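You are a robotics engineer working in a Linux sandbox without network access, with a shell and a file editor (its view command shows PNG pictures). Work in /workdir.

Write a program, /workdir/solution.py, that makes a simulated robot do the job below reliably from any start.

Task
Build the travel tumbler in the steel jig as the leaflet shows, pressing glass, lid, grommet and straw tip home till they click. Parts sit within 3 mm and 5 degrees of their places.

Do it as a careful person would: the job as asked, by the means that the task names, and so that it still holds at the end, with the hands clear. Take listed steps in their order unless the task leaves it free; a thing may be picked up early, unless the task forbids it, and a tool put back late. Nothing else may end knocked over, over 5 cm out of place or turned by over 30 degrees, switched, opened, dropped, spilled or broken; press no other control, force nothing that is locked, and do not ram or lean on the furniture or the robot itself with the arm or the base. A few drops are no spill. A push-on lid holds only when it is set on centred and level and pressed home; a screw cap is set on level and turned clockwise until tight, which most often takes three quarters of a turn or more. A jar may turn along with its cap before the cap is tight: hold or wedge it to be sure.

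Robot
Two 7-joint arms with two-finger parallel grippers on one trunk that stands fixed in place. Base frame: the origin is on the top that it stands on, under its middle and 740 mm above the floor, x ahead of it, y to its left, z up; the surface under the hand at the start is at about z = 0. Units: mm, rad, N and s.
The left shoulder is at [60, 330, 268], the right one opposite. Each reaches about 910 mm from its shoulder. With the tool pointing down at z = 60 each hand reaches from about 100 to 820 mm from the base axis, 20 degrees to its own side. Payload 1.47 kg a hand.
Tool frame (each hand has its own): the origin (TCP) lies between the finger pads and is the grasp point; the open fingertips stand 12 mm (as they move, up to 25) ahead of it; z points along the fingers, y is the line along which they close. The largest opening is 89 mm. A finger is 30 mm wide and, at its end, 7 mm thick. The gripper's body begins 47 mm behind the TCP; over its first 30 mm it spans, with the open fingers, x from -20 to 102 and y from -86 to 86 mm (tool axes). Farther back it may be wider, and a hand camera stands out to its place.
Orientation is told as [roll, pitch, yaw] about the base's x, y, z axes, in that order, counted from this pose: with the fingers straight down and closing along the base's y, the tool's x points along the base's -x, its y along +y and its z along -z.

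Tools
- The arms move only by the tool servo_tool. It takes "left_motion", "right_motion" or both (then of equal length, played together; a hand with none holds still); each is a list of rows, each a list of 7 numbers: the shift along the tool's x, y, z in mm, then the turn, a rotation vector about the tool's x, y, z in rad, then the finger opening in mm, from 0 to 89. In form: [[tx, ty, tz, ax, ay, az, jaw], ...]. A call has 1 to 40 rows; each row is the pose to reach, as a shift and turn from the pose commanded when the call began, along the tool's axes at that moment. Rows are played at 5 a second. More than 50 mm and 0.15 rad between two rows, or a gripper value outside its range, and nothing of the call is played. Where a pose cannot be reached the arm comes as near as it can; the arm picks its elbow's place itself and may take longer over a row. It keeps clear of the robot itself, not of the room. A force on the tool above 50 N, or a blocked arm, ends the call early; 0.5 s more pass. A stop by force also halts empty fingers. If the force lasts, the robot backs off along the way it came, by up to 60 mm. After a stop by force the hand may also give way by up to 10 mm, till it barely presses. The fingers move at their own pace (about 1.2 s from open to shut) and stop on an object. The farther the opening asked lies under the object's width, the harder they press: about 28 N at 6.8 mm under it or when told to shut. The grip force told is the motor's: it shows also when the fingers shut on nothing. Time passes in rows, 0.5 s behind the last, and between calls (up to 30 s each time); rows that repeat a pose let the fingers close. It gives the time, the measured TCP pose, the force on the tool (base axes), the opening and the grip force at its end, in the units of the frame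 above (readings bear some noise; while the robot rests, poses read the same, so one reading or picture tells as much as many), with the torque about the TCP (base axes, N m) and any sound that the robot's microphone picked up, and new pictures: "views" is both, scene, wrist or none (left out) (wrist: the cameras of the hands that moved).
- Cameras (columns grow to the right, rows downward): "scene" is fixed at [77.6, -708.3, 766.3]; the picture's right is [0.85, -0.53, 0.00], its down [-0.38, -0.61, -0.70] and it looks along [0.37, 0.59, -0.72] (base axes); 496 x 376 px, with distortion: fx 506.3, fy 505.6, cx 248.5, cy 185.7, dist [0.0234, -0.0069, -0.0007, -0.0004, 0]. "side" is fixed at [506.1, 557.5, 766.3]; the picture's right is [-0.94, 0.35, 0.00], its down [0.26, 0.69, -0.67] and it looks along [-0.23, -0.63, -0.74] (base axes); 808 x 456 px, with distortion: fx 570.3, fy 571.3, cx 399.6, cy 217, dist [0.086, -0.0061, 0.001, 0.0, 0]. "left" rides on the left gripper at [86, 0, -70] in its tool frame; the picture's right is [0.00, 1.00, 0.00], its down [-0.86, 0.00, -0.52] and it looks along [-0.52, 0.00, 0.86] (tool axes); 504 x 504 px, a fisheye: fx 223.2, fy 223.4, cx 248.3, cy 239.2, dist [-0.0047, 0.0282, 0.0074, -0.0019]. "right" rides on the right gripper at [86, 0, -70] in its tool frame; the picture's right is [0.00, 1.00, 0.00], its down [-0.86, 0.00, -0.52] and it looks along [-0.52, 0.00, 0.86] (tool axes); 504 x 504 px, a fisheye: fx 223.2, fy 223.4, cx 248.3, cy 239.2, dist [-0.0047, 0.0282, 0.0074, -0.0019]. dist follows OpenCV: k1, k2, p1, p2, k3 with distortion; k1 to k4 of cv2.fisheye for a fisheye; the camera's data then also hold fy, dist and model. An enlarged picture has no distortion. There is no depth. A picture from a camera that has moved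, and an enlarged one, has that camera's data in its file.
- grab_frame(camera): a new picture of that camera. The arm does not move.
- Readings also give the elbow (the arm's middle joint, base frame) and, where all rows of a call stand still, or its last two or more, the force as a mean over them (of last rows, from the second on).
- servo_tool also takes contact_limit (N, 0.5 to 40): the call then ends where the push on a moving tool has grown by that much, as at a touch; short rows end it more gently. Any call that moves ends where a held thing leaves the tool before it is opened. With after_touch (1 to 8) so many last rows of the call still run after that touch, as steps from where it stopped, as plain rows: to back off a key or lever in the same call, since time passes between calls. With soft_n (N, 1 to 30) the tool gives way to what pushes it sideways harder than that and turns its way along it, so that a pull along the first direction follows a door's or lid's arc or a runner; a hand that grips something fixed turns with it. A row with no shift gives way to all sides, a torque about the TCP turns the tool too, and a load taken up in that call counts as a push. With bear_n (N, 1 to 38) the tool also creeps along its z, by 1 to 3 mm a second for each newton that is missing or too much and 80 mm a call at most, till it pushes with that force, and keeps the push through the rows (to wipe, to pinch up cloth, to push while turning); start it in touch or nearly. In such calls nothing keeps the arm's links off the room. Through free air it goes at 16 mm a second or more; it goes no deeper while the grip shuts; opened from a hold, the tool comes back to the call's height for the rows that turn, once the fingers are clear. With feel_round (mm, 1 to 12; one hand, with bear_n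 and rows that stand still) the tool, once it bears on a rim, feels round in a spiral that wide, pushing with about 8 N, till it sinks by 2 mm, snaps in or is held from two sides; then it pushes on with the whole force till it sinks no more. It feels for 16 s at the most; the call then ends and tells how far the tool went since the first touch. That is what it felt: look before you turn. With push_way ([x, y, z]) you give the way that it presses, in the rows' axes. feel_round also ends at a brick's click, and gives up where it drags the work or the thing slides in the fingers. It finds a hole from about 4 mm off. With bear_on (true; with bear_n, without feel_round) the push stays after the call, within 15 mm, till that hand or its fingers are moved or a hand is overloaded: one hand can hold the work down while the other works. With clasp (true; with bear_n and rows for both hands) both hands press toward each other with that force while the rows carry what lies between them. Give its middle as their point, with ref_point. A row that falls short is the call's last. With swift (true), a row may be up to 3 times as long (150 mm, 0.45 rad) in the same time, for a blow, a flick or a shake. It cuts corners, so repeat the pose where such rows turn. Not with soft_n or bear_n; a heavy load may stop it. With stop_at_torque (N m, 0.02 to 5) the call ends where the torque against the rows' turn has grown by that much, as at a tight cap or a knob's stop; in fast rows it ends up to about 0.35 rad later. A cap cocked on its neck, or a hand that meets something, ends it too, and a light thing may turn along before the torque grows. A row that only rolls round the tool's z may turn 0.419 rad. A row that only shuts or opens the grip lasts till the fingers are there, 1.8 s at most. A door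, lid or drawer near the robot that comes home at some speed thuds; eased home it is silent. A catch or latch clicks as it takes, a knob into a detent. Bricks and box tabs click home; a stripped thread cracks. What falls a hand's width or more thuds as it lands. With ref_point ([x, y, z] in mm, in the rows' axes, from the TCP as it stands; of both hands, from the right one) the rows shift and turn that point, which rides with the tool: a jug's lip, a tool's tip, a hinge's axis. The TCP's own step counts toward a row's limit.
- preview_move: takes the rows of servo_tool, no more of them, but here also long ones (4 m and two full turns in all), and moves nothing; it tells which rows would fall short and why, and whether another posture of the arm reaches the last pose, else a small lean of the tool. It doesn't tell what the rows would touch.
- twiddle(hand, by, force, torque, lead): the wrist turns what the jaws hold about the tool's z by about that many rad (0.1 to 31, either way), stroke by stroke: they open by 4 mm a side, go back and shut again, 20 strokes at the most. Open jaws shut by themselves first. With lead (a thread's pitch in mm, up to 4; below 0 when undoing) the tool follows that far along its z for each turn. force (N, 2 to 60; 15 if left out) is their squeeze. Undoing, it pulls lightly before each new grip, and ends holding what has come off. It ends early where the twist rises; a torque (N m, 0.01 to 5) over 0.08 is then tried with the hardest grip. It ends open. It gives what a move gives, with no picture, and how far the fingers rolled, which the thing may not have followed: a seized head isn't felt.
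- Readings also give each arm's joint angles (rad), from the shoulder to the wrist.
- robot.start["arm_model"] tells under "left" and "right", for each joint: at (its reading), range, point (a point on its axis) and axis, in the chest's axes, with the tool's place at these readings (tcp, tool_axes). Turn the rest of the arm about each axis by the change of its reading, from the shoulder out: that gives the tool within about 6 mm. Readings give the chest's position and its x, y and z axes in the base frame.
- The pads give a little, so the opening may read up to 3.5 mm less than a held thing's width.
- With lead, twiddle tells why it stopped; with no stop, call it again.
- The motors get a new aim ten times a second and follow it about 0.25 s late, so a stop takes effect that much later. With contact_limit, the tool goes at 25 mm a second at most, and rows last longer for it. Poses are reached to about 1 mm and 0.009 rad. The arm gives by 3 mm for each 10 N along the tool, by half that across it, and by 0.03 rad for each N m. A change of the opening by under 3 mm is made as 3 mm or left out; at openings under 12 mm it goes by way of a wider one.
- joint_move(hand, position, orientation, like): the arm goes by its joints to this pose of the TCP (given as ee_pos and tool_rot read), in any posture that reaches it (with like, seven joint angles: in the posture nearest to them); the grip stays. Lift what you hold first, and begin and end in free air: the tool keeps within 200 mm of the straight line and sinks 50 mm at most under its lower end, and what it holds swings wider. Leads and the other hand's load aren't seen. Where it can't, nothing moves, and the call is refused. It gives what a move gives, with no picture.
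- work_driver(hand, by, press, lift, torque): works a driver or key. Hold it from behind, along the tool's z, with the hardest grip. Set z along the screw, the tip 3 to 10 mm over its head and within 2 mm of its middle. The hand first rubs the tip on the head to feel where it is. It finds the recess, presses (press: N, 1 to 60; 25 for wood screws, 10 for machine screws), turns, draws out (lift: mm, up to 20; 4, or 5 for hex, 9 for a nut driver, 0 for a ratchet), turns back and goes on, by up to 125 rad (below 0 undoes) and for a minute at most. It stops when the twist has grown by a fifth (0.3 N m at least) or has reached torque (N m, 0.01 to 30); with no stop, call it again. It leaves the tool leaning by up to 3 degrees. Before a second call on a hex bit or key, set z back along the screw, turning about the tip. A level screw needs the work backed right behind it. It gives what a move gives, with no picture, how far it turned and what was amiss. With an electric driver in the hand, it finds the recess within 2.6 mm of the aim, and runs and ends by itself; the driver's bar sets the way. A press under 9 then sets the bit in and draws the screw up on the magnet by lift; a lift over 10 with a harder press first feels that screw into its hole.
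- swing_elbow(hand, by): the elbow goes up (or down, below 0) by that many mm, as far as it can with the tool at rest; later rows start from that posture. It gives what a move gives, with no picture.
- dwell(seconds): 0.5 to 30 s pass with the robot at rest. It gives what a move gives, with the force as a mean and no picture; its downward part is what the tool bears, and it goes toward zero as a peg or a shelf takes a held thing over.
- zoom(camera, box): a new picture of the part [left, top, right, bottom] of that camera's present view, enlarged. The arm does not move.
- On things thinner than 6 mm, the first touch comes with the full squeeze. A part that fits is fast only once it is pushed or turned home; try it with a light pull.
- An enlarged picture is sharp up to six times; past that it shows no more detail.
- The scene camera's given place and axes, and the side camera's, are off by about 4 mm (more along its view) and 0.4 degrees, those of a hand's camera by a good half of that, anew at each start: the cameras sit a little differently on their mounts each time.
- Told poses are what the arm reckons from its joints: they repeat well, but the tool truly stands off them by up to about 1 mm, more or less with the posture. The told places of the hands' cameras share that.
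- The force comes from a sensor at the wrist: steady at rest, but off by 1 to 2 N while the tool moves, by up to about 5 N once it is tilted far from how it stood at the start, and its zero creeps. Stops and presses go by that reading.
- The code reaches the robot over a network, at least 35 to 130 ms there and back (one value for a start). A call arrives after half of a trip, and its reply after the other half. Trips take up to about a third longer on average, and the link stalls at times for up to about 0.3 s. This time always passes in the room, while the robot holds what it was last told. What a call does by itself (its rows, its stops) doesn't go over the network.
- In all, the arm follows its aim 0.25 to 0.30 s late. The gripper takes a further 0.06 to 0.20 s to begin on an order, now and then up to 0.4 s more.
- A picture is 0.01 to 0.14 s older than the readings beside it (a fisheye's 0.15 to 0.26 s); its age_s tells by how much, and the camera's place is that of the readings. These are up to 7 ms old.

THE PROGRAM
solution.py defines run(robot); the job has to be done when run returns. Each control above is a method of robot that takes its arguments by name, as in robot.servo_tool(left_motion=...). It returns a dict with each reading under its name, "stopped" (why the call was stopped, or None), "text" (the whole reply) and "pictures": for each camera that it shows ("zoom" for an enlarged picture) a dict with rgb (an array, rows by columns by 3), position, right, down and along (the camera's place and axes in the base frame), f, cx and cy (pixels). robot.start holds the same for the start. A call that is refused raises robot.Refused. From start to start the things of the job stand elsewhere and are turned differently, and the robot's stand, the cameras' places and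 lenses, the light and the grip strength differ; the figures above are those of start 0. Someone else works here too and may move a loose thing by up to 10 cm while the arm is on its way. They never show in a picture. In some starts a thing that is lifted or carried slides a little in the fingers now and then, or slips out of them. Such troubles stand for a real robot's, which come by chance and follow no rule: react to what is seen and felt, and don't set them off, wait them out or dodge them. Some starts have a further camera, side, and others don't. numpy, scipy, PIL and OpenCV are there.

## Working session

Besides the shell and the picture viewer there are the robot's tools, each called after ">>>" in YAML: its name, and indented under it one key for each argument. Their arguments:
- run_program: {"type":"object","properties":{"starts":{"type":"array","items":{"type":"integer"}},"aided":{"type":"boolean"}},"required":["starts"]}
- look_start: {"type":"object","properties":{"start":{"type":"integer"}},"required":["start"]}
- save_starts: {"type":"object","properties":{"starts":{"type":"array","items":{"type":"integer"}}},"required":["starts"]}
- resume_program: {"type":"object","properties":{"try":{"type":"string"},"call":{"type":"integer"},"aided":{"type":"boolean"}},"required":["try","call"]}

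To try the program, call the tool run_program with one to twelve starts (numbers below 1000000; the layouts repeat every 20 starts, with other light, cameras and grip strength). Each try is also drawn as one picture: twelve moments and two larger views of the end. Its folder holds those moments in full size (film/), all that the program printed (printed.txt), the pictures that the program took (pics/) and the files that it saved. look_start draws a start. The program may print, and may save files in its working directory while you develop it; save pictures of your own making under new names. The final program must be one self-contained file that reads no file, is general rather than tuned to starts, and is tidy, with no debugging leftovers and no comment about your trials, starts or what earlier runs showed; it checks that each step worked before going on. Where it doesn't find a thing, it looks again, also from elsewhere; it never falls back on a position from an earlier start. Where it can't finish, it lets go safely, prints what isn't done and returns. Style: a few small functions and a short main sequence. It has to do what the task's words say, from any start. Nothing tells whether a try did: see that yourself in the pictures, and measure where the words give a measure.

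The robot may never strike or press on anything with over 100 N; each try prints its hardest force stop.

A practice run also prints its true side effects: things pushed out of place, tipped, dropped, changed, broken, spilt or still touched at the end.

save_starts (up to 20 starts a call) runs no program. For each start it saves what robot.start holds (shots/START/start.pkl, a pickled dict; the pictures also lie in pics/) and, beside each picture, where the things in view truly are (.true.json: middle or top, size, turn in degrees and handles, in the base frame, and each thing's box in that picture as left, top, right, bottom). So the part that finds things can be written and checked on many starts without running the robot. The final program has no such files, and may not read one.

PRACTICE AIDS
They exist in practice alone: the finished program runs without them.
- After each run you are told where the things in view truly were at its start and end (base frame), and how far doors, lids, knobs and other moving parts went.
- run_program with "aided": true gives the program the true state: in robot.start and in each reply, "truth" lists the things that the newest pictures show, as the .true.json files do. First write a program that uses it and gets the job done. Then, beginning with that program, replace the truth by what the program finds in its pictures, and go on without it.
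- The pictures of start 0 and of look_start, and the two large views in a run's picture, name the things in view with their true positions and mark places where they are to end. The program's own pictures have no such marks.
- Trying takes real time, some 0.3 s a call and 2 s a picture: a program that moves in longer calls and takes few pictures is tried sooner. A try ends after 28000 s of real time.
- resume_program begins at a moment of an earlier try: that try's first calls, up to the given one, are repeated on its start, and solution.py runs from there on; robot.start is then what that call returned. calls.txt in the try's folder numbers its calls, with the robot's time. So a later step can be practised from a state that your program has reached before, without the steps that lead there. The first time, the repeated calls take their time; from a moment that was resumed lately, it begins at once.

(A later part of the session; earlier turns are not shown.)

```bash
cd /workdir && python3 -c "
import pickle,json,glob
import numpy as np
from PIL import Image
for i in range(20):
    s=pickle.load(open(f'shots/{i}/start.pkl','rb'))
    th={}
    for f in glob.glob(f'shots/{i}/pics/*.true.json'):
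        for t in json.load(open(f))['things']: th[t['name']]=t
    print('==',i,list(s['pictures']),s['left_ee_pos'],s['left_tool_rot'],s['right_ee_pos'],s['right_tool_rot'],s['chest position'], s['pictures']['scene']['position'])
    for n,t in sorted(th.items()): print('   ',n,t['centre'],t.get('size'),t.get('yaw'),t.get('tilt'),t.get('foot_top_z'))
"
```

```text
== 0 ['scene', 'right', 'left', 'side'] [462.1, -24.7, 310.6] [0.0, 0.0, 0.002] [478.3, -438.5, 326.8] [0.0, 0.0, 0.0] [-0.3, -0.1, 268.0] [  77.6 -708.3  766.3]
    carry ring [292.0, 239.0, 11.0] [80.0, 57.0, 12.0] 131.0 0 [5.0, 17.0]
    cork band [366.0, 116.0, 26.0] [57.0, 57.0, 42.0] 71.0 0 [5.0, 47.0]
    long steel straw [385.0, -354.0, 103.0] [8.0, 8.0, 195.0] 88.0 0 [5.0, 200.0]
    red body tray [329.0, 178.0, 7.0] [210.0, 230.0, 14.0] -109.0 0 [0.0, 14.0]
    red lid tray [332.0, -308.0, 15.0] [210.0, 230.0, 29.0] -92.0 0 [0.0, 29.0]
    silicone boot [262.0, 152.0, 19.0] [59.0, 59.0, 28.0] 71.0 0 [5.0, 33.0]
    slim tumbler glass [396.0, 205.0, 70.0] [53.0, 53.0, 130.0] 71.0 0 [5.0, 135.0]
    steel jig [343.0, -47.0, 11.0] [110.0, 110.0, 22.0] 84.0 0 [0.0, 22.0]
    straw grommet [278.0, -259.0, 15.0] [25.0, 24.0, 19.0] 88.0 0 [5.0, 24.0]
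    straw tip [276.0, -351.0, 21.0] [15.0, 15.0, 32.0] 88.0 0 [5.0, 37.0]
    tea towel [490.0, -599.0, 23.0] None None None None
    tumbler leaflet [590.0, -89.0, 133.0] [420.0, 193.0, 265.0] -90.0 0 [0.0, 265.0]
    tumbler lid [388.0, -262.0, 19.0] [55.0, 55.0, 27.0] 88.0 0 [5.0, 32.0]
== 1 ['scene', 'right', 'left', 'side'] [384.3, 74.4, 339.0] [0.0, 0.002, 0.004] [397.4, -237.2, 288.7] [0.0, 0.0, -0.002] [-0.0, 0.0, 267.9] [-131.2 -321.7  861.5]
    carry ring [230.0, 335.0, 11.0] [80.0, 57.0, 12.0] 151.0 0 [5.0, 17.0]
    cork band [342.0, 244.0, 26.0] [57.0, 57.0, 42.0] 91.0 0 [5.0, 47.0]
    long steel straw [349.0, -251.0, 103.0] [8.0, 8.0, 195.0] 91.0 0 [5.0, 200.0]
    red body tray [286.0, 290.0, 7.0] [210.0, 230.0, 14.0] -89.0 0 [0.0, 14.0]
    red lid tray [294.0, -207.0, 15.0] [210.0, 230.0, 29.0] -89.0 0 [0.0, 29.0]
    silicone boot [232.0, 242.0, 19.0] [59.0, 59.0, 28.0] 91.0 0 [5.0, 33.0]
    slim tumbler glass [340.0, 338.0, 70.0] [53.0, 53.0, 130.0] 91.0 0 [5.0, 135.0]
    steel jig [200.0, 73.0, 11.0] [110.0, 110.0, 22.0] 96.0 0 [0.0, 22.0]
    straw grommet [238.0, -160.0, 15.0] [25.0, 24.0, 19.0] 91.0 0 [5.0, 24.0]
    straw tip [239.0, -252.0, 21.0] [15.0, 15.0, 32.0] 91.0 0 [5.0, 37.0]
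    tea towel [440.0, -499.0, 23.0] None None None None
    tumbler leaflet [563.0, 52.0, 133.0] [420.0, 193.0, 265.0] -91.0 0 [0.0, 265.0]
    tumbler lid [348.0, -159.0, 19.0] [55.0, 55.0, 27.0] 91.0 0 [5.0, 32.0]
== 2 ['scene', 'right', 'left', 'side'] [378.7, 97.9, 320.8] [0.0, 0.002, 0.0] [380.4, -262.3, 338.2] [0.002, 0.0, 0.002] [0.1, -0.1, 267.9] [ -34.2 -455.9  773.3]
    carry ring [270.0, 325.0, 11.0] [80.0, 57.0, 12.0] 160.0 0 [5.0, 17.0]
    cork band [394.0, 252.0, 26.0] [57.0, 57.0, 42.0] 100.0 0 [5.0, 47.0]
    long steel straw [391.0, -249.0, 103.0] [8.0, 8.0, 195.0] 88.0 0 [5.0, 200.0]
    red body tray [332.0, 289.0, 7.0] [210.0, 230.0, 14.0] -80.0 0 [0.0, 14.0]
    red lid tray [337.0, -202.0, 15.0] [210.0, 230.0, 29.0] -92.0 0 [0.0, 29.0]
    silicone boot [286.0, 234.0, 19.0] [59.0, 59.0, 28.0] 100.0 0 [5.0, 33.0]
    slim tumbler glass [379.0, 345.0, 70.0] [53.0, 53.0, 130.0] 100.0 0 [5.0, 135.0]
    steel jig [278.0, 48.0, 11.0] [110.0, 110.0, 22.0] -41.0 0 [0.0, 22.0]
    straw grommet [283.0, -154.0, 15.0] [25.0, 24.0, 19.0] 88.0 0 [5.0, 24.0]
    straw tip [281.0, -246.0, 21.0] [15.0, 15.0, 32.0] 88.0 0 [5.0, 37.0]
    tea towel [490.0, -499.0, 23.0] None None None None
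    tumbler leaflet [591.0, 15.0, 133.0] [420.0, 193.0, 265.0] -85.0 0 [0.0, 265.0]
    tumbler lid [393.0, -157.0, 19.0] [55.0, 55.0, 27.0] 88.0 0 [5.0, 32.0]
== 3 ['scene', 'right', 'left', 'side'] [404.5, 225.3, 283.5] [0.0, 0.002, 0.003] [362.7, -147.2, 355.3] [-0.002, 0.002, 0.0] [-0.1, 0.1, 267.9] [-248.4 -349.8  710.8]
    carry ring [228.0, 439.0, 11.0] [80.0, 57.0, 12.0] 153.0 0 [5.0, 17.0]
    cork band [342.0, 352.0, 26.0] [57.0, 57.0, 42.0] 93.0 0 [5.0, 47.0]
    long steel straw [357.0, -187.0, 103.0] [8.0, 8.0, 195.0] 91.0 0 [5.0, 200.0]
    red body tray [285.0, 396.0, 7.0] [210.0, 230.0, 14.0] -87.0 0 [0.0, 14.0]
    red lid tray [302.0, -142.0, 15.0] [210.0, 230.0, 29.0] -89.0 0 [0.0, 29.0]
    silicone boot [232.0, 347.0, 19.0] [59.0, 59.0, 28.0] 93.0 0 [5.0, 33.0]
    slim tumbler glass [337.0, 446.0, 70.0] [53.0, 53.0, 130.0] 93.0 0 [5.0, 135.0]
    steel jig [226.0, 146.0, 11.0] [110.0, 110.0, 22.0] 136.0 0 [0.0, 22.0]
    straw grommet [246.0, -96.0, 15.0] [25.0, 24.0, 19.0] 91.0 0 [5.0, 24.0]
    straw tip [247.0, -188.0, 21.0] [15.0, 15.0, 32.0] 91.0 0 [5.0, 37.0]
    tea towel [440.0, -399.0, 23.0] None None None None
    tumbler leaflet [548.0, 171.0, 133.0] [420.0, 193.0, 265.0] -95.0 0 [0.0, 265.0]
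    tumbler lid [356.0, -95.0, 19.0] [55.0, 55.0, 27.0] 91.0 0 [5.0, 32.0]
== 4 ['scene', 'right', 'left', 'side'] [462.0, -17.2, 289.6] [0.0, 0.0, 0.0] [355.0, -533.3, 320.1] [0.0, 0.0, 0.002] [0.2, -0.2, 268.0] [399.1 547.6 760.6]
    carry ring [297.0, 226.0, 11.0] [80.0, 57.0, 12.0] 144.0 0 [5.0, 17.0]
    cork band [397.0, 122.0, 26.0] [57.0, 57.0, 42.0] 84.0 0 [5.0, 47.0]
    long steel straw [406.0, -378.0, 103.0] [8.0, 8.0, 195.0] 91.0 0 [5.0, 200.0]
    red body tray [347.0, 174.0, 7.0] [210.0, 230.0, 14.0] -96.0 0 [0.0, 14.0]
    red lid tray [351.0, -334.0, 15.0] [210.0, 230.0, 29.0] -89.0 0 [0.0, 29.0]
    silicone boot [288.0, 133.0, 19.0] [59.0, 59.0, 28.0] 84.0 0 [5.0, 33.0]
    slim tumbler glass [407.0, 215.0, 70.0] [53.0, 53.0, 130.0] 84.0 0 [5.0, 135.0]
    steel jig [286.0, -123.0, 11.0] [110.0, 110.0, 22.0] -170.0 0 [0.0, 22.0]
    straw grommet [295.0, -287.0, 15.0] [25.0, 24.0, 19.0] 91.0 0 [5.0, 24.0]
    straw tip [296.0, -379.0, 21.0] [15.0, 15.0, 32.0] 91.0 0 [5.0, 37.0]
    tea towel [490.0, -599.0, 23.0] None None None None
    tumbler leaflet [605.0, -32.0, 133.0] [420.0, 193.0, 265.0] -88.0 0 [0.0, 265.0]
    tumbler lid [405.0, -286.0, 19.0] [55.0, 55.0, 27.0] 91.0 0 [5.0, 32.0]
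== 5 ['scene', 'right', 'left', 'side'] [382.6, 82.7, 326.4] [0.0, 0.0, 0.0] [390.8, -248.3, 277.2] [0.002, 0.0, -0.002] [-0.2, 0.0, 268.2] [ -37.4 -481.2  722.7]
    carry ring [298.0, 307.0, 11.0] [80.0, 57.0, 12.0] 145.0 0 [5.0, 17.0]
    cork band [400.0, 206.0, 26.0] [57.0, 57.0, 42.0] 85.0 0 [5.0, 47.0]
    long steel straw [391.0, -257.0, 103.0] [8.0, 8.0, 195.0] 87.0 0 [5.0, 200.0]
    red body tray [349.0, 257.0, 7.0] [210.0, 230.0, 14.0] -95.0 0 [0.0, 14.0]
    red lid tray [338.0, -210.0, 15.0] [210.0, 230.0, 29.0] -93.0 0 [0.0, 29.0]
    silicone boot [290.0, 215.0, 19.0] [59.0, 59.0, 28.0] 85.0 0 [5.0, 33.0]
    slim tumbler glass [407.0, 300.0, 70.0] [53.0, 53.0, 130.0] 85.0 0 [5.0, 135.0]
    steel jig [362.0, 47.0, 11.0] [110.0, 110.0, 22.0] -152.0 0 [0.0, 22.0]
    straw grommet [285.0, -160.0, 15.0] [25.0, 24.0, 19.0] 87.0 0 [5.0, 24.0]
    straw tip [281.0, -252.0, 21.0] [15.0, 15.0, 32.0] 87.0 0 [5.0, 37.0]
    tea towel [490.0, -499.0, 23.0] None None None None
    tumbler leaflet [592.0, 63.0, 133.0] [420.0, 193.0, 265.0] -90.0 0 [0.0, 265.0]
    tumbler lid [395.0, -165.0, 19.0] [55.0, 55.0, 27.0] 87.0 0 [5.0, 32.0]
== 6 ['scene', 'right', 'left', 'side'] [381.5, 89.4, 366.7] [0.0, 0.0, 0.002] [328.8, -212.6, 356.9] [0.0, 0.0, 0.0] [0.1, 0.0, 268.0] [ 57.2 707.  655.3]
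    carry ring [277.0, 324.0, 11.0] [80.0, 57.0, 12.0] 151.0 0 [5.0, 17.0]
    cork band [388.0, 233.0, 26.0] [57.0, 57.0, 42.0] 91.0 0 [5.0, 47.0]
    long steel straw [398.0, -266.0, 103.0] [8.0, 8.0, 195.0] 94.0 0 [5.0, 200.0]
    red body tray [332.0, 279.0, 7.0] [210.0, 230.0, 14.0] -89.0 0 [0.0, 14.0]
    red lid tray [340.0, -224.0, 15.0] [210.0, 230.0, 29.0] -86.0 0 [0.0, 29.0]
    silicone boot [278.0, 231.0, 19.0] [59.0, 59.0, 28.0] 91.0 0 [5.0, 33.0]
    slim tumbler glass [387.0, 327.0, 70.0] [53.0, 53.0, 130.0] 91.0 0 [5.0, 135.0]
    steel jig [293.0, 4.0, 11.0] [110.0, 110.0, 22.0] -14.0 0 [0.0, 22.0]
    straw grommet [282.0, -181.0, 15.0] [25.0, 24.0, 19.0] 94.0 0 [5.0, 24.0]
    straw tip [288.0, -273.0, 21.0] [15.0, 15.0, 32.0] 94.0 0 [5.0, 37.0]
    tumbler leaflet [587.0, -4.0, 133.0] [420.0, 193.0, 265.0] -92.0 0 [0.0, 265.0]
    tumbler lid [392.0, -174.0, 19.0] [55.0, 55.0, 27.0] 94.0 0 [5.0, 32.0]
== 7 ['scene', 'right', 'left', 'side'] [376.9, 106.8, 352.5] [-0.002, 0.0, -0.002] [385.1, -256.4, 307.1] [0.0, -0.002, 0.001] [-0.1, -0.1, 267.9] [ -70.4 -354.9  842. ]
    carry ring [242.0, 311.0, 11.0] [80.0, 57.0, 12.0] 144.0 0 [5.0, 17.0]
    cork band [341.0, 207.0, 26.0] [57.0, 57.0, 42.0] 84.0 0 [5.0, 47.0]
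    long steel straw [347.0, -241.0, 103.0] [8.0, 8.0, 195.0] 90.0 0 [5.0, 200.0]
    red body tray [291.0, 259.0, 7.0] [210.0, 230.0, 14.0] -96.0 0 [0.0, 14.0]
    red lid tray [293.0, -195.0, 15.0] [210.0, 230.0, 29.0] -90.0 0 [0.0, 29.0]
    silicone boot [232.0, 219.0, 19.0] [59.0, 59.0, 28.0] 84.0 0 [5.0, 33.0]
    slim tumbler glass [351.0, 300.0, 70.0] [53.0, 53.0, 130.0] 84.0 0 [5.0, 135.0]
    steel jig [243.0, 47.0, 11.0] [110.0, 110.0, 22.0] -21.0 0 [0.0, 22.0]
    straw grommet [238.0, -148.0, 15.0] [25.0, 24.0, 19.0] 90.0 0 [5.0, 24.0]
    straw tip [237.0, -240.0, 21.0] [15.0, 15.0, 32.0] 90.0 0 [5.0, 37.0]
    tea towel [440.0, -499.0, 23.0] None None None None
    tumbler leaflet [550.0, 54.0, 133.0] [420.0, 193.0, 265.0] -89.0 0 [0.0, 265.0]
    tumbler lid [348.0, -149.0, 19.0] [55.0, 55.0, 27.0] 90.0 0 [5.0, 32.0]
== 8 ['scene', 'right', 'left', 'side'] [388.2, -51.1, 281.4] [0.0, 0.0, 0.0] [407.7, -494.4, 268.2] [0.0, 0.0, 0.002] [0.0, 0.0, 268.1] [595.1 529.4 702.4]
    carry ring [288.0, 221.0, 11.0] [80.0, 57.0, 12.0] 140.0 0 [5.0, 17.0]
    cork band [381.0, 111.0, 26.0] [57.0, 57.0, 42.0] 80.0 0 [5.0, 47.0]
    long steel straw [404.0, -357.0, 103.0] [8.0, 8.0, 195.0] 99.0 0 [5.0, 200.0]
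    red body tray [335.0, 167.0, 7.0] [210.0, 230.0, 14.0] -100.0 0 [0.0, 14.0]
    red lid tray [343.0, -321.0, 15.0] [210.0, 230.0, 29.0] -81.0 0 [0.0, 29.0]
    silicone boot [272.0, 130.0, 19.0] [59.0, 59.0, 28.0] 80.0 0 [5.0, 33.0]
    slim tumbler glass [397.0, 204.0, 70.0] [53.0, 53.0, 130.0] 80.0 0 [5.0, 135.0]
    steel jig [310.0, -114.0, 11.0] [110.0, 110.0, 22.0] -161.0 0 [0.0, 22.0]
    straw grommet [281.0, -283.0, 15.0] [25.0, 24.0, 19.0] 99.0 0 [5.0, 24.0]
    straw tip [296.0, -374.0, 21.0] [15.0, 15.0, 32.0] 99.0 0 [5.0, 37.0]
    tea towel [490.0, -599.0, 23.0] None None None None
    tumbler leaflet [611.0, -76.0, 133.0] [420.0, 193.0, 265.0] -89.0 0 [0.0, 265.0]
    tumbler lid [390.0, -266.0, 19.0] [55.0, 55.0, 27.0] 99.0 0 [5.0, 32.0]
== 9 ['scene', 'right', 'left', 'side'] [384.4, -73.1, 325.9] [0.002, 0.0, 0.001] [349.3, -542.1, 316.8] [0.0, 0.0, 0.0] [0.1, 0.0, 268.0] [352.2 563.8 759.3]
    carry ring [250.0, 235.0, 11.0] [80.0, 57.0, 12.0] 149.0 0 [5.0, 17.0]
    cork band [357.0, 139.0, 26.0] [57.0, 57.0, 42.0] 89.0 0 [5.0, 47.0]
    long steel straw [357.0, -375.0, 103.0] [8.0, 8.0, 195.0] 96.0 0 [5.0, 200.0]
    red body tray [304.0, 187.0, 7.0] [210.0, 230.0, 14.0] -91.0 0 [0.0, 14.0]
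    red lid tray [298.0, -336.0, 15.0] [210.0, 230.0, 29.0] -84.0 0 [0.0, 29.0]
    silicone boot [247.0, 142.0, 19.0] [59.0, 59.0, 28.0] 89.0 0 [5.0, 33.0]
    slim tumbler glass [360.0, 233.0, 70.0] [53.0, 53.0, 130.0] 89.0 0 [5.0, 135.0]
    steel jig [295.0, -93.0, 11.0] [110.0, 110.0, 22.0] 87.0 0 [0.0, 22.0]
    straw grommet [238.0, -295.0, 15.0] [25.0, 24.0, 19.0] 96.0 0 [5.0, 24.0]
    straw tip [247.0, -386.0, 21.0] [15.0, 15.0, 32.0] 96.0 0 [5.0, 37.0]
    tea towel [440.0, -599.0, 23.0] None None None None
    tumbler leaflet [545.0, -111.0, 133.0] [420.0, 193.0, 265.0] -88.0 0 [0.0, 265.0]
    tumbler lid [348.0, -284.0, 19.0] [55.0, 55.0, 27.0] 96.0 0 [5.0, 32.0]
== 10 ['scene', 'right', 'left', 'side'] [383.5, 81.3, 341.4] [-0.007, 0.002, -0.005] [374.7, -272.5, 363.3] [-0.002, 0.002, -0.002] [-0.0, 0.0, 267.9] [ -86.2 -483.2  730.1]
    carry ring [284.0, 308.0, 11.0] [80.0, 57.0, 12.0] 154.0 0 [5.0, 17.0]
    cork band [399.0, 222.0, 26.0] [57.0, 57.0, 42.0] 94.0 0 [5.0, 47.0]
    long steel straw [406.0, -267.0, 103.0] [8.0, 8.0, 195.0] 90.0 0 [5.0, 200.0]
    red body tray [341.0, 265.0, 7.0] [210.0, 230.0, 14.0] -86.0 0 [0.0, 14.0]
    red lid tray [350.0, -222.0, 15.0] [210.0, 230.0, 29.0] -90.0 0 [0.0, 29.0]
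    silicone boot [289.0, 215.0, 19.0] [59.0, 59.0, 28.0] 94.0 0 [5.0, 33.0]
    slim tumbler glass [393.0, 316.0, 70.0] [53.0, 53.0, 130.0] 94.0 0 [5.0, 135.0]
    steel jig [287.0, 7.0, 11.0] [110.0, 110.0, 22.0] 91.0 0 [0.0, 22.0]
    straw grommet [295.0, -175.0, 15.0] [25.0, 24.0, 19.0] 90.0 0 [5.0, 24.0]
    straw tip [296.0, -267.0, 21.0] [15.0, 15.0, 32.0] 90.0 0 [5.0, 37.0]
    tea towel [490.0, -499.0, 23.0] None None None None
    tumbler leaflet [600.0, 106.0, 133.0] [420.0, 193.0, 265.0] -95.0 0 [0.0, 265.0]
    tumbler lid [405.0, -175.0, 19.0] [55.0, 55.0, 27.0] 90.0 0 [5.0, 32.0]
== 11 ['scene', 'right', 'left', 'side'] [444.9, 126.8, 266.0] [0.0, 0.0, 0.0] [410.3, -214.0, 285.5] [0.0, 0.0, 0.0] [0.1, -0.1, 267.9] [ 20.9 754.5 616.3]
    carry ring [242.0, 356.0, 11.0] [80.0, 57.0, 12.0] 147.0 0 [5.0, 17.0]
    cork band [347.0, 258.0, 26.0] [57.0, 57.0, 42.0] 87.0 0 [5.0, 47.0]
    long steel straw [351.0, -200.0, 103.0] [8.0, 8.0, 195.0] 96.0 0 [5.0, 200.0]
    red body tray [295.0, 308.0, 7.0] [210.0, 230.0, 14.0] -93.0 0 [0.0, 14.0]
    red lid tray [291.0, -161.0, 15.0] [210.0, 230.0, 29.0] -84.0 0 [0.0, 29.0]
    silicone boot [237.0, 264.0, 19.0] [59.0, 59.0, 28.0] 87.0 0 [5.0, 33.0]
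    slim tumbler glass [352.0, 352.0, 70.0] [53.0, 53.0, 130.0] 87.0 0 [5.0, 135.0]
    steel jig [355.0, 82.0, 11.0] [110.0, 110.0, 22.0] 170.0 0 [0.0, 22.0]
    straw grommet [231.0, -121.0, 15.0] [25.0, 24.0, 19.0] 96.0 0 [5.0, 24.0]
    straw tip [241.0, -212.0, 21.0] [15.0, 15.0, 32.0] 96.0 0 [5.0, 37.0]
    tea towel [440.0, -449.0, 23.0] None None None None
    tumbler leaflet [547.0, 70.0, 133.0] [420.0, 193.0, 265.0] -87.0 0 [0.0, 265.0]
    tumbler lid [340.0, -108.0, 19.0] [55.0, 55.0, 27.0] 96.0 0 [5.0, 32.0]
== 12 ['scene', 'right', 'left', 'side'] [389.0, 39.9, 293.4] [-0.002, 0.002, 0.0] [372.5, -274.7, 333.3] [0.0, 0.0, 0.002] [-0.2, 0.1, 268.0] [ 606.3 -421.9  851.6]
    carry ring [282.0, 260.0, 11.0] [80.0, 57.0, 12.0] 149.0 0 [5.0, 17.0]
    cork band [390.0, 164.0, 26.0] [57.0, 57.0, 42.0] 89.0 0 [5.0, 47.0]
    long steel straw [400.0, -314.0, 103.0] [8.0, 8.0, 195.0] 95.0 0 [5.0, 200.0]
    red body tray [336.0, 213.0, 7.0] [210.0, 230.0, 14.0] -91.0 0 [0.0, 14.0]
    red lid tray [341.0, -274.0, 15.0] [210.0, 230.0, 29.0] -85.0 0 [0.0, 29.0]
    silicone boot [280.0, 167.0, 19.0] [59.0, 59.0, 28.0] 89.0 0 [5.0, 33.0]
    slim tumbler glass [392.0, 258.0, 70.0] [53.0, 53.0, 130.0] 89.0 0 [5.0, 135.0]
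    steel jig [401.0, -50.0, 11.0] [110.0, 110.0, 22.0] -83.0 0 [0.0, 22.0]
    straw grommet [283.0, -231.0, 15.0] [25.0, 24.0, 19.0] 95.0 0 [5.0, 24.0]
    straw tip [290.0, -323.0, 21.0] [15.0, 15.0, 32.0] 95.0 0 [5.0, 37.0]
    tea towel [490.0, -549.0, 23.0] None None None None
    tumbler leaflet [600.0, -52.0, 133.0] [420.0, 193.0, 265.0] -91.0 0 [0.0, 265.0]
    tumbler lid [393.0, -222.0, 19.0] [55.0, 55.0, 27.0] 95.0 0 [5.0, 32.0]
== 13 ['scene', 'right', 'left', 'side'] [387.9, 56.3, 331.9] [0.0, 0.0, 0.002] [404.8, -223.7, 271.6] [-0.003, 0.0, 0.002] [0.2, 0.0, 268.3] [ 68.2 748.  618.9]
    carry ring [281.0, 341.0, 11.0] [80.0, 57.0, 12.0] 145.0 0 [5.0, 17.0]
    cork band [382.0, 238.0, 26.0] [57.0, 57.0, 42.0] 85.0 0 [5.0, 47.0]
    long steel straw [388.0, -281.0, 103.0] [8.0, 8.0, 195.0] 83.0 0 [5.0, 200.0]
    red body tray [332.0, 290.0, 7.0] [210.0, 230.0, 14.0] -95.0 0 [0.0, 14.0]
    red lid tray [339.0, -230.0, 15.0] [210.0, 230.0, 29.0] -97.0 0 [0.0, 29.0]
    silicone boot [273.0, 249.0, 19.0] [59.0, 59.0, 28.0] 85.0 0 [5.0, 33.0]
    slim tumbler glass [391.0, 332.0, 70.0] [53.0, 53.0, 130.0] 85.0 0 [5.0, 135.0]
    steel jig [358.0, 62.0, 11.0] [110.0, 110.0, 22.0] 75.0 0 [0.0, 22.0]
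    straw grommet [290.0, -176.0, 15.0] [25.0, 24.0, 19.0] 83.0 0 [5.0, 24.0]
    straw tip [279.0, -268.0, 21.0] [15.0, 15.0, 32.0] 83.0 0 [5.0, 37.0]
    tea towel [490.0, -499.0, 23.0] None None None None
    tumbler leaflet [593.0, 21.0, 133.0] [420.0, 193.0, 265.0] -87.0 0 [0.0, 265.0]
    tumbler lid [399.0, -190.0, 19.0] [55.0, 55.0, 27.0] 83.0 0 [5.0, 32.0]
== 14 ['scene', 'right', 'left', 'side'] [356.8, 161.6, 324.9] [0.0, 0.0, 0.002] [364.6, -141.9, 311.7] [0.0, 0.002, 0.0] [0.0, -0.1, 268.0] [ 27.9 849.3 609.3]
    carry ring [291.0, 447.0, 11.0] [80.0, 57.0, 12.0] 140.0 0 [5.0, 17.0]
    cork band [384.0, 336.0, 26.0] [57.0, 57.0, 42.0] 80.0 0 [5.0, 47.0]
    long steel straw [405.0, -141.0, 103.0] [8.0, 8.0, 195.0] 98.0 0 [5.0, 200.0]
    red body tray [338.0, 392.0, 7.0] [210.0, 230.0, 14.0] -100.0 0 [0.0, 14.0]
    red lid tray [345.0, -105.0, 15.0] [210.0, 230.0, 29.0] -82.0 0 [0.0, 29.0]
    silicone boot [276.0, 355.0, 19.0] [59.0, 59.0, 28.0] 80.0 0 [5.0, 33.0]
    slim tumbler glass [400.0, 429.0, 70.0] [53.0, 53.0, 130.0] 80.0 0 [5.0, 135.0]
    steel jig [260.0, 106.0, 11.0] [110.0, 110.0, 22.0] -5.0 0 [0.0, 22.0]
    straw grommet [284.0, -66.0, 15.0] [25.0, 24.0, 19.0] 98.0 0 [5.0, 24.0]
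    straw tip [296.0, -157.0, 21.0] [15.0, 15.0, 32.0] 98.0 0 [5.0, 37.0]
    tea towel [490.0, -399.0, 23.0] None None None None
    tumbler leaflet [612.0, 124.0, 133.0] [420.0, 193.0, 265.0] -88.0 0 [0.0, 265.0]
    tumbler lid [392.0, -50.0, 19.0] [55.0, 55.0, 27.0] 98.0 0 [5.0, 32.0]
== 15 ['scene', 'right', 'left', 'side'] [377.6, 102.9, 316.0] [0.0, 0.0, 0.0] [420.4, -275.1, 370.9] [0.0, 0.0, -0.002] [-0.1, -0.0, 267.9] [ -40.4 -434.1  818.5]
    carry ring [245.0, 327.0, 11.0] [80.0, 57.0, 12.0] 140.0 0 [5.0, 17.0]
    cork band [336.0, 216.0, 26.0] [57.0, 57.0, 42.0] 80.0 0 [5.0, 47.0]
    long steel straw [353.0, -268.0, 103.0] [8.0, 8.0, 195.0] 96.0 0 [5.0, 200.0]
    red body tray [290.0, 272.0, 7.0] [210.0, 230.0, 14.0] -100.0 0 [0.0, 14.0]
    red lid tray [293.0, -229.0, 15.0] [210.0, 230.0, 29.0] -84.0 0 [0.0, 29.0]
    silicone boot [228.0, 235.0, 19.0] [59.0, 59.0, 28.0] 80.0 0 [5.0, 33.0]
    slim tumbler glass [353.0, 308.0, 70.0] [53.0, 53.0, 130.0] 80.0 0 [5.0, 135.0]
    steel jig [320.0, 43.0, 11.0] [110.0, 110.0, 22.0] 125.0 0 [0.0, 22.0]
    straw grommet [233.0, -189.0, 15.0] [25.0, 24.0, 19.0] 96.0 0 [5.0, 24.0]
    straw tip [244.0, -280.0, 21.0] [15.0, 15.0, 32.0] 96.0 0 [5.0, 37.0]
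    tea towel [440.0, -499.0, 23.0] None None None None
    tumbler leaflet [561.0, 28.0, 133.0] [420.0, 193.0, 265.0] -88.0 0 [0.0, 265.0]
    tumbler lid [343.0, -176.0, 19.0] [55.0, 55.0, 27.0] 96.0 0 [5.0, 32.0]
== 16 ['scene', 'right', 'left', 'side'] [444.4, 129.2, 274.0] [0.0, 0.0, 0.0] [347.3, -181.3, 334.9] [0.0, 0.0, 0.0] [-0.0, 0.1, 267.8] [-104.  -413.1  701.5]
    carry ring [281.0, 352.0, 11.0] [80.0, 57.0, 12.0] 157.0 0 [5.0, 17.0]
    cork band [402.0, 273.0, 26.0] [57.0, 57.0, 42.0] 97.0 0 [5.0, 47.0]
    long steel straw [397.0, -220.0, 103.0] [8.0, 8.0, 195.0] 96.0 0 [5.0, 200.0]
    red body tray [342.0, 313.0, 7.0] [210.0, 230.0, 14.0] -83.0 0 [0.0, 14.0]
    red lid tray [338.0, -182.0, 15.0] [210.0, 230.0, 29.0] -84.0 0 [0.0, 29.0]
    silicone boot [293.0, 260.0, 19.0] [59.0, 59.0, 28.0] 97.0 0 [5.0, 33.0]
    slim tumbler glass [390.0, 367.0, 70.0] [53.0, 53.0, 130.0] 97.0 0 [5.0, 135.0]
    steel jig [390.0, 78.0, 11.0] [110.0, 110.0, 22.0] 37.0 0 [0.0, 22.0]
    straw grommet [278.0, -141.0, 15.0] [25.0, 24.0, 19.0] 96.0 0 [5.0, 24.0]
    straw tip [288.0, -232.0, 21.0] [15.0, 15.0, 32.0] 96.0 0 [5.0, 37.0]
    tea towel [490.0, -449.0, 23.0] None None None None
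    tumbler leaflet [609.0, 83.0, 133.0] [420.0, 193.0, 265.0] -90.0 0 [0.0, 265.0]
    tumbler lid [388.0, -129.0, 19.0] [55.0, 55.0, 27.0] 96.0 0 [5.0, 32.0]
== 17 ['scene', 'right', 'left', 'side'] [461.7, -34.4, 243.9] [0.0, 0.0, 0.0] [388.0, -458.8, 295.2] [0.0, 0.0, 0.0] [0.1, -0.3, 268.0] [  555.1 -1177.9  1374.8]
    carry ring [293.0, 262.0, 11.0] [80.0, 57.0, 12.0] 138.0 0 [5.0, 17.0]
    cork band [382.0, 149.0, 26.0] [57.0, 57.0, 42.0] 78.0 0 [5.0, 47.0]
    long steel straw [399.0, -373.0, 103.0] [8.0, 8.0, 195.0] 86.0 0 [5.0, 200.0]
    red body tray [338.0, 206.0, 7.0] [210.0, 230.0, 14.0] -102.0 0 [0.0, 14.0]
    red lid tray [348.0, -324.0, 15.0] [210.0, 230.0, 29.0] -94.0 0 [0.0, 29.0]
    silicone boot [274.0, 171.0, 19.0] [59.0, 59.0, 28.0] 78.0 0 [5.0, 33.0]
    slim tumbler glass [401.0, 241.0, 70.0] [53.0, 53.0, 130.0] 78.0 0 [5.0, 135.0]
    steel jig [398.0, -98.0, 11.0] [110.0, 110.0, 22.0] 67.0 0 [0.0, 22.0]
    straw grommet [297.0, -273.0, 15.0] [25.0, 24.0, 19.0] 86.0 0 [5.0, 24.0]
    straw tip [290.0, -364.0, 21.0] [15.0, 15.0, 32.0] 86.0 0 [5.0, 37.0]
    tea towel [490.0, -599.0, 23.0] None None None None
    tumbler leaflet [600.0, -102.0, 133.0] [420.0, 193.0, 265.0] -95.0 0 [0.0, 265.0]
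    tumbler lid [407.0, -281.0, 19.0] [55.0, 55.0, 27.0] 86.0 0 [5.0, 32.0]
== 18 ['scene', 'right', 'left', 'side'] [385.3, 69.5, 333.9] [0.0, 0.0, 0.002] [377.5, -267.8, 316.2] [-0.001, 0.0, 0.001] [0.1, -0.2, 267.9] [-177.1 -353.6  783. ]
    carry ring [240.0, 359.0, 11.0] [80.0, 57.0, 12.0] 142.0 0 [5.0, 17.0]
    cork band [336.0, 251.0, 26.0] [57.0, 57.0, 42.0] 82.0 0 [5.0, 47.0]
    long steel straw [345.0, -232.0, 103.0] [8.0, 8.0, 195.0] 86.0 0 [5.0, 200.0]
    red body tray [288.0, 305.0, 7.0] [210.0, 230.0, 14.0] -98.0 0 [0.0, 14.0]
    red lid tray [293.0, -184.0, 15.0] [210.0, 230.0, 29.0] -94.0 0 [0.0, 29.0]
    silicone boot [227.0, 267.0, 19.0] [59.0, 59.0, 28.0] 82.0 0 [5.0, 33.0]
    slim tumbler glass [349.0, 344.0, 70.0] [53.0, 53.0, 130.0] 82.0 0 [5.0, 135.0]
    steel jig [263.0, 37.0, 11.0] [110.0, 110.0, 22.0] 78.0 0 [0.0, 22.0]
    straw grommet [241.0, -134.0, 15.0] [25.0, 24.0, 19.0] 86.0 0 [5.0, 24.0]
    straw tip [235.0, -225.0, 21.0] [15.0, 15.0, 32.0] 86.0 0 [5.0, 37.0]
    tea towel [440.0, -449.0, 23.0] None None None None
    tumbler leaflet [563.0, 107.0, 133.0] [420.0, 193.0, 265.0] -91.0 0 [0.0, 265.0]
    tumbler lid [351.0, -141.0, 19.0] [55.0, 55.0, 27.0] 86.0 0 [5.0, 32.0]
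== 19 ['scene', 'right', 'left', 'side'] [383.5, 81.2, 283.6] [0.0, 0.0, 0.002] [332.5, -207.1, 348.1] [-0.002, 0.003, -0.002] [-0.0, -0.1, 268.1] [-142.6 -399.   787.6]
    carry ring [277.0, 325.0, 11.0] [80.0, 57.0, 12.0] 146.0 0 [5.0, 17.0]
    cork band [380.0, 225.0, 26.0] [57.0, 57.0, 42.0] 86.0 0 [5.0, 47.0]
    long steel straw [406.0, -266.0, 103.0] [8.0, 8.0, 195.0] 90.0 0 [5.0, 200.0]
    red body tray [329.0, 276.0, 7.0] [210.0, 230.0, 14.0] -94.0 0 [0.0, 14.0]
    red lid tray [351.0, -222.0, 15.0] [210.0, 230.0, 29.0] -90.0 0 [0.0, 29.0]
    silicone boot [271.0, 233.0, 19.0] [59.0, 59.0, 28.0] 86.0 0 [5.0, 33.0]
    slim tumbler glass [387.0, 319.0, 70.0] [53.0, 53.0, 130.0] 86.0 0 [5.0, 135.0]
    steel jig [253.0, 57.0, 11.0] [110.0, 110.0, 22.0] 97.0 0 [0.0, 22.0]
    straw grommet [295.0, -175.0, 15.0] [25.0, 24.0, 19.0] 90.0 0 [5.0, 24.0]
    straw tip [296.0, -267.0, 21.0] [15.0, 15.0, 32.0] 90.0 0 [5.0, 37.0]
    tumbler leaflet [615.0, 128.0, 133.0] [420.0, 193.0, 265.0] -90.0 0 [0.0, 265.0]
    tumbler lid [405.0, -175.0, 19.0] [55.0, 55.0, 27.0] 90.0 0 [5.0, 32.0]
```

```bash
cd /workdir && mkdir -p tmp && python3 -c "
import pickle,json,glob
import numpy as np
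from PIL import Image
for cam in ['scene','left','right']:
  for k in range(2):
    ims=[pickle.load(open(f'shots/{i}/start.pkl','rb'))['pictures'][cam]['rgb'] for i in range(k*10,k*10+10)]
    print([i.shape for i in ims])
    H=max(i.shape[0] for i in ims);W=max(i.shape[1] for i in ims)
    M=np.zeros((3*H,4*W,3),np.uint8)
    for j,im in enumerate(ims): M[j//4*H:j//4*H+im.shape[0],j%4*W:j%4*W+im.shape[1]]=im
    Image.fromarray(M).save(f'tmp/m_{cam}{k}.png')
"
```

```text
[(376, 496, 3), (376, 496, 3), (376, 496, 3), (376, 496, 3), (376, 496, 3), (376, 496, 3), (376, 496, 3), (376, 496, 3), (376, 496, 3), (376, 496, 3)]
[(376, 496, 3), (376, 496, 3), (376, 496, 3), (376, 496, 3), (376, 496, 3), (376, 496, 3), (376, 496, 3), (376, 496, 3), (376, 496, 3), (376, 496, 3)]
[(504, 504, 3), (504, 504, 3), (504, 504, 3), (504, 504, 3), (504, 504, 3), (504, 504, 3), (504, 504, 3), (504, 504, 3), (504, 504, 3), (504, 504, 3)]
[(504, 504, 3), (504, 504, 3), (504, 504, 3), (504, 504, 3), (504, 504, 3), (504, 504, 3), (504, 504, 3), (504, 504, 3), (504, 504, 3), (504, 504, 3)]
[(504, 504, 3), (504, 504, 3), (504, 504, 3), (504, 504, 3), (504, 504, 3), (504, 504, 3), (504, 504, 3), (504, 504, 3), (504, 504, 3), (504, 504, 3)]
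[(504, 504, 3), (504, 504, 3), (504, 504, 3), (504, 504, 3), (504, 504, 3), (504, 504, 3), (504, 504, 3), (504, 504, 3), (504, 504, 3), (504, 504, 3)]
```

View /workdir/tmp/m_scene0.png

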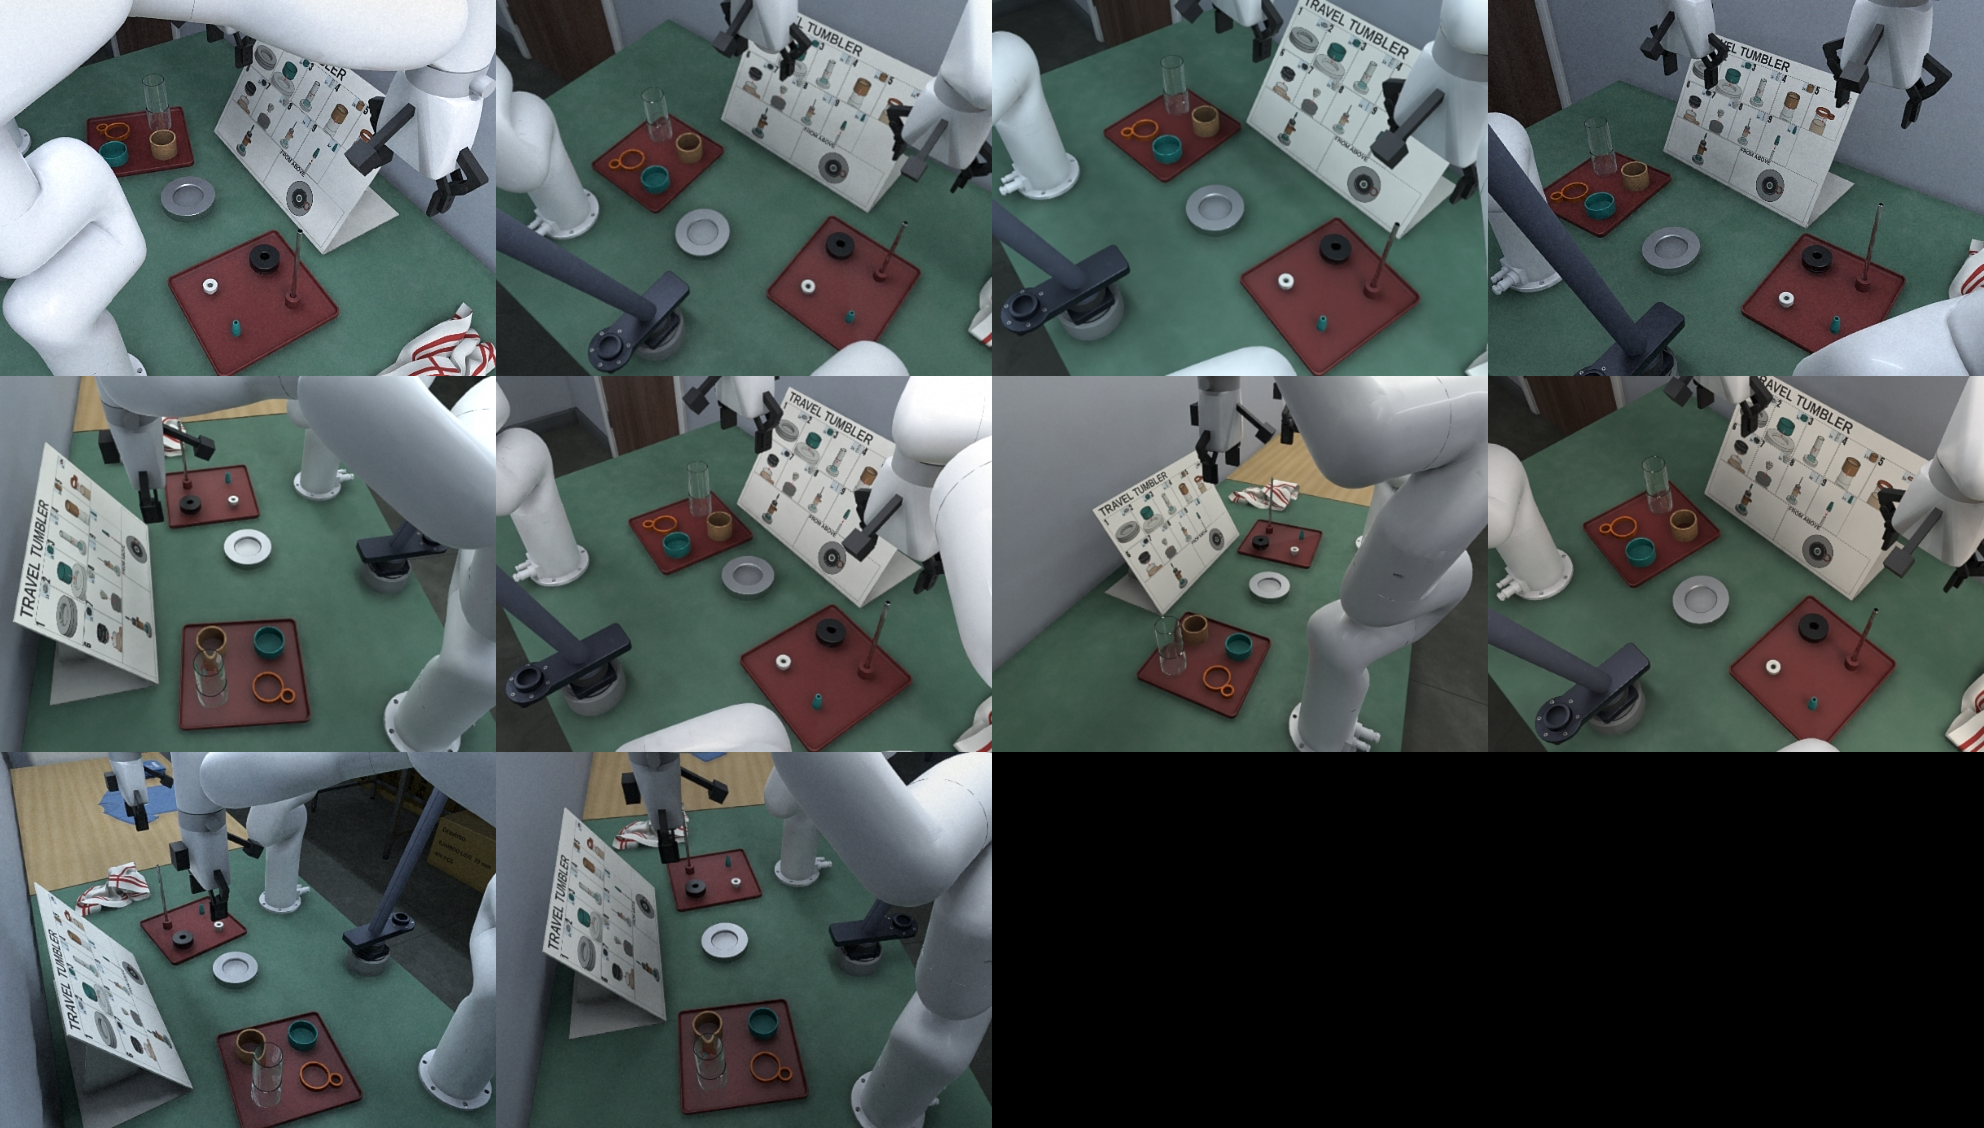

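View /workdir/tmp/m_left0.png

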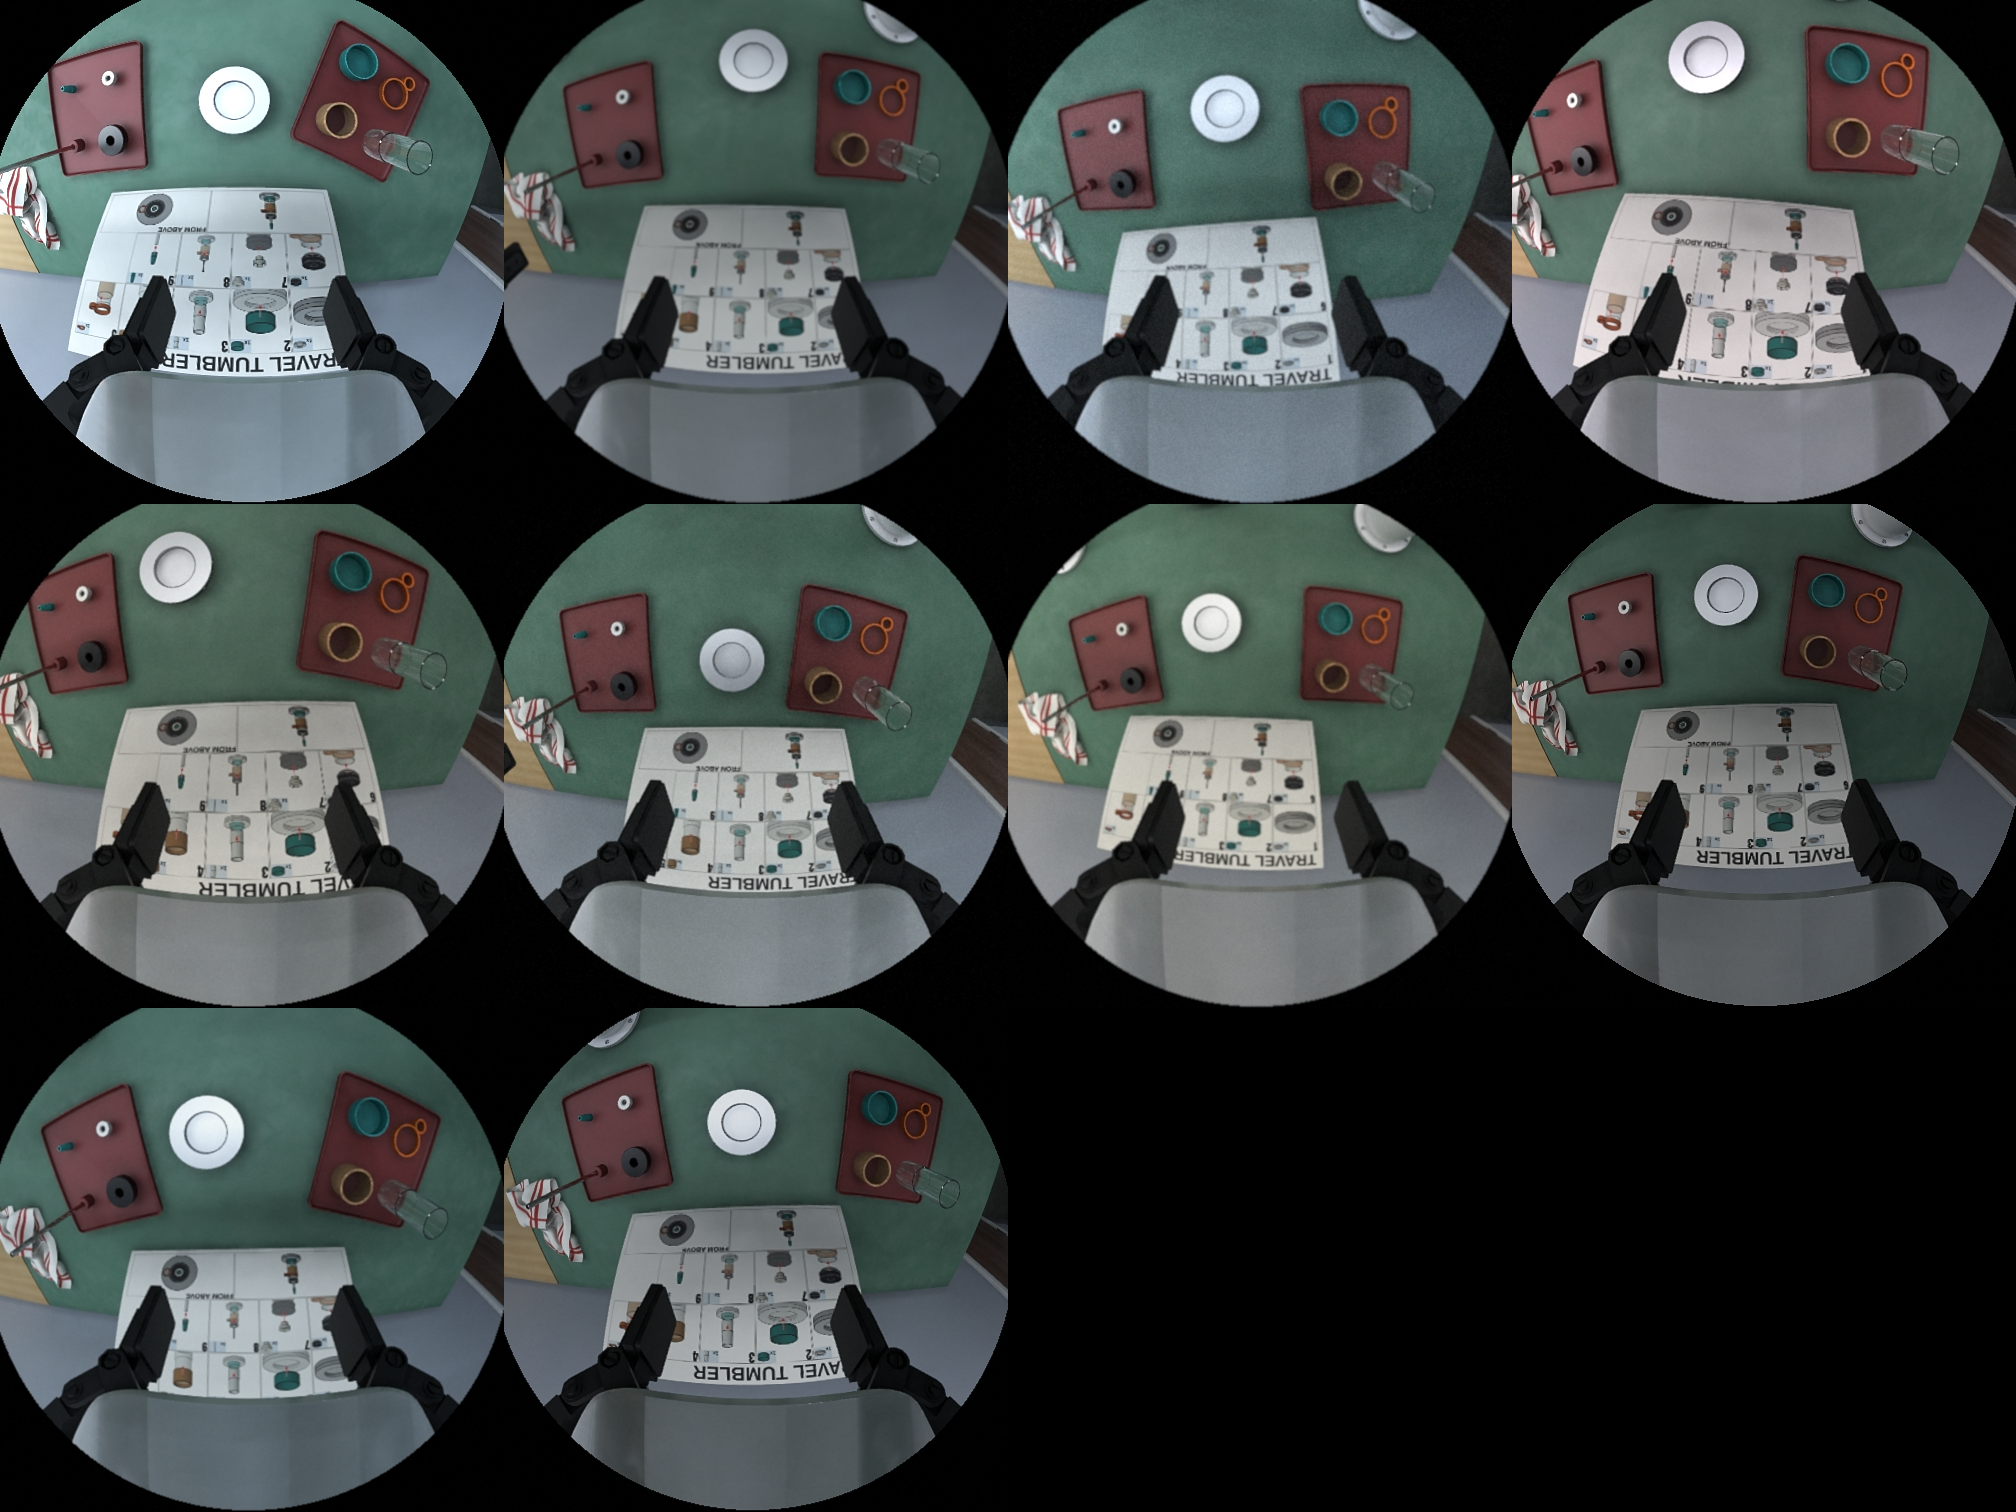

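```bash
cd /workdir && cat > solution.py <<'EOF'
import numpy as np
from PIL import Image
def run(robot):
    def z(cam, box, name):
        r = robot.zoom(camera=cam, box=box)
        p = r['pictures']['zoom']
        print(name, {k:(v.shape if k=='rgb' else v) for k,v in p.items()})
        Image.fromarray(p['rgb']).save(name+'.png')
        return r
    r = z('scene',[230,0,410,130],'a0')
    print(r['text'])
    z('scene',[220,80,400,230],'a1')
    z('left',[100,205,230,285],'b0')
    z('left',[200,205,330,285],'b1')
    z('left',[90,270,220,370],'b2')
    z('left',[190,270,330,370],'b3')
    z('scene',[100,40,260,190],'c0')
    z('scene',[260,210,430,360],'c1')
    z('scene',[175,170,270,245],'c2')
    r = robot.servo_tool(left_motion=[[0,0,0,0,0,0,89]])
    print(r)
EOF
```

```text
(no output)
```

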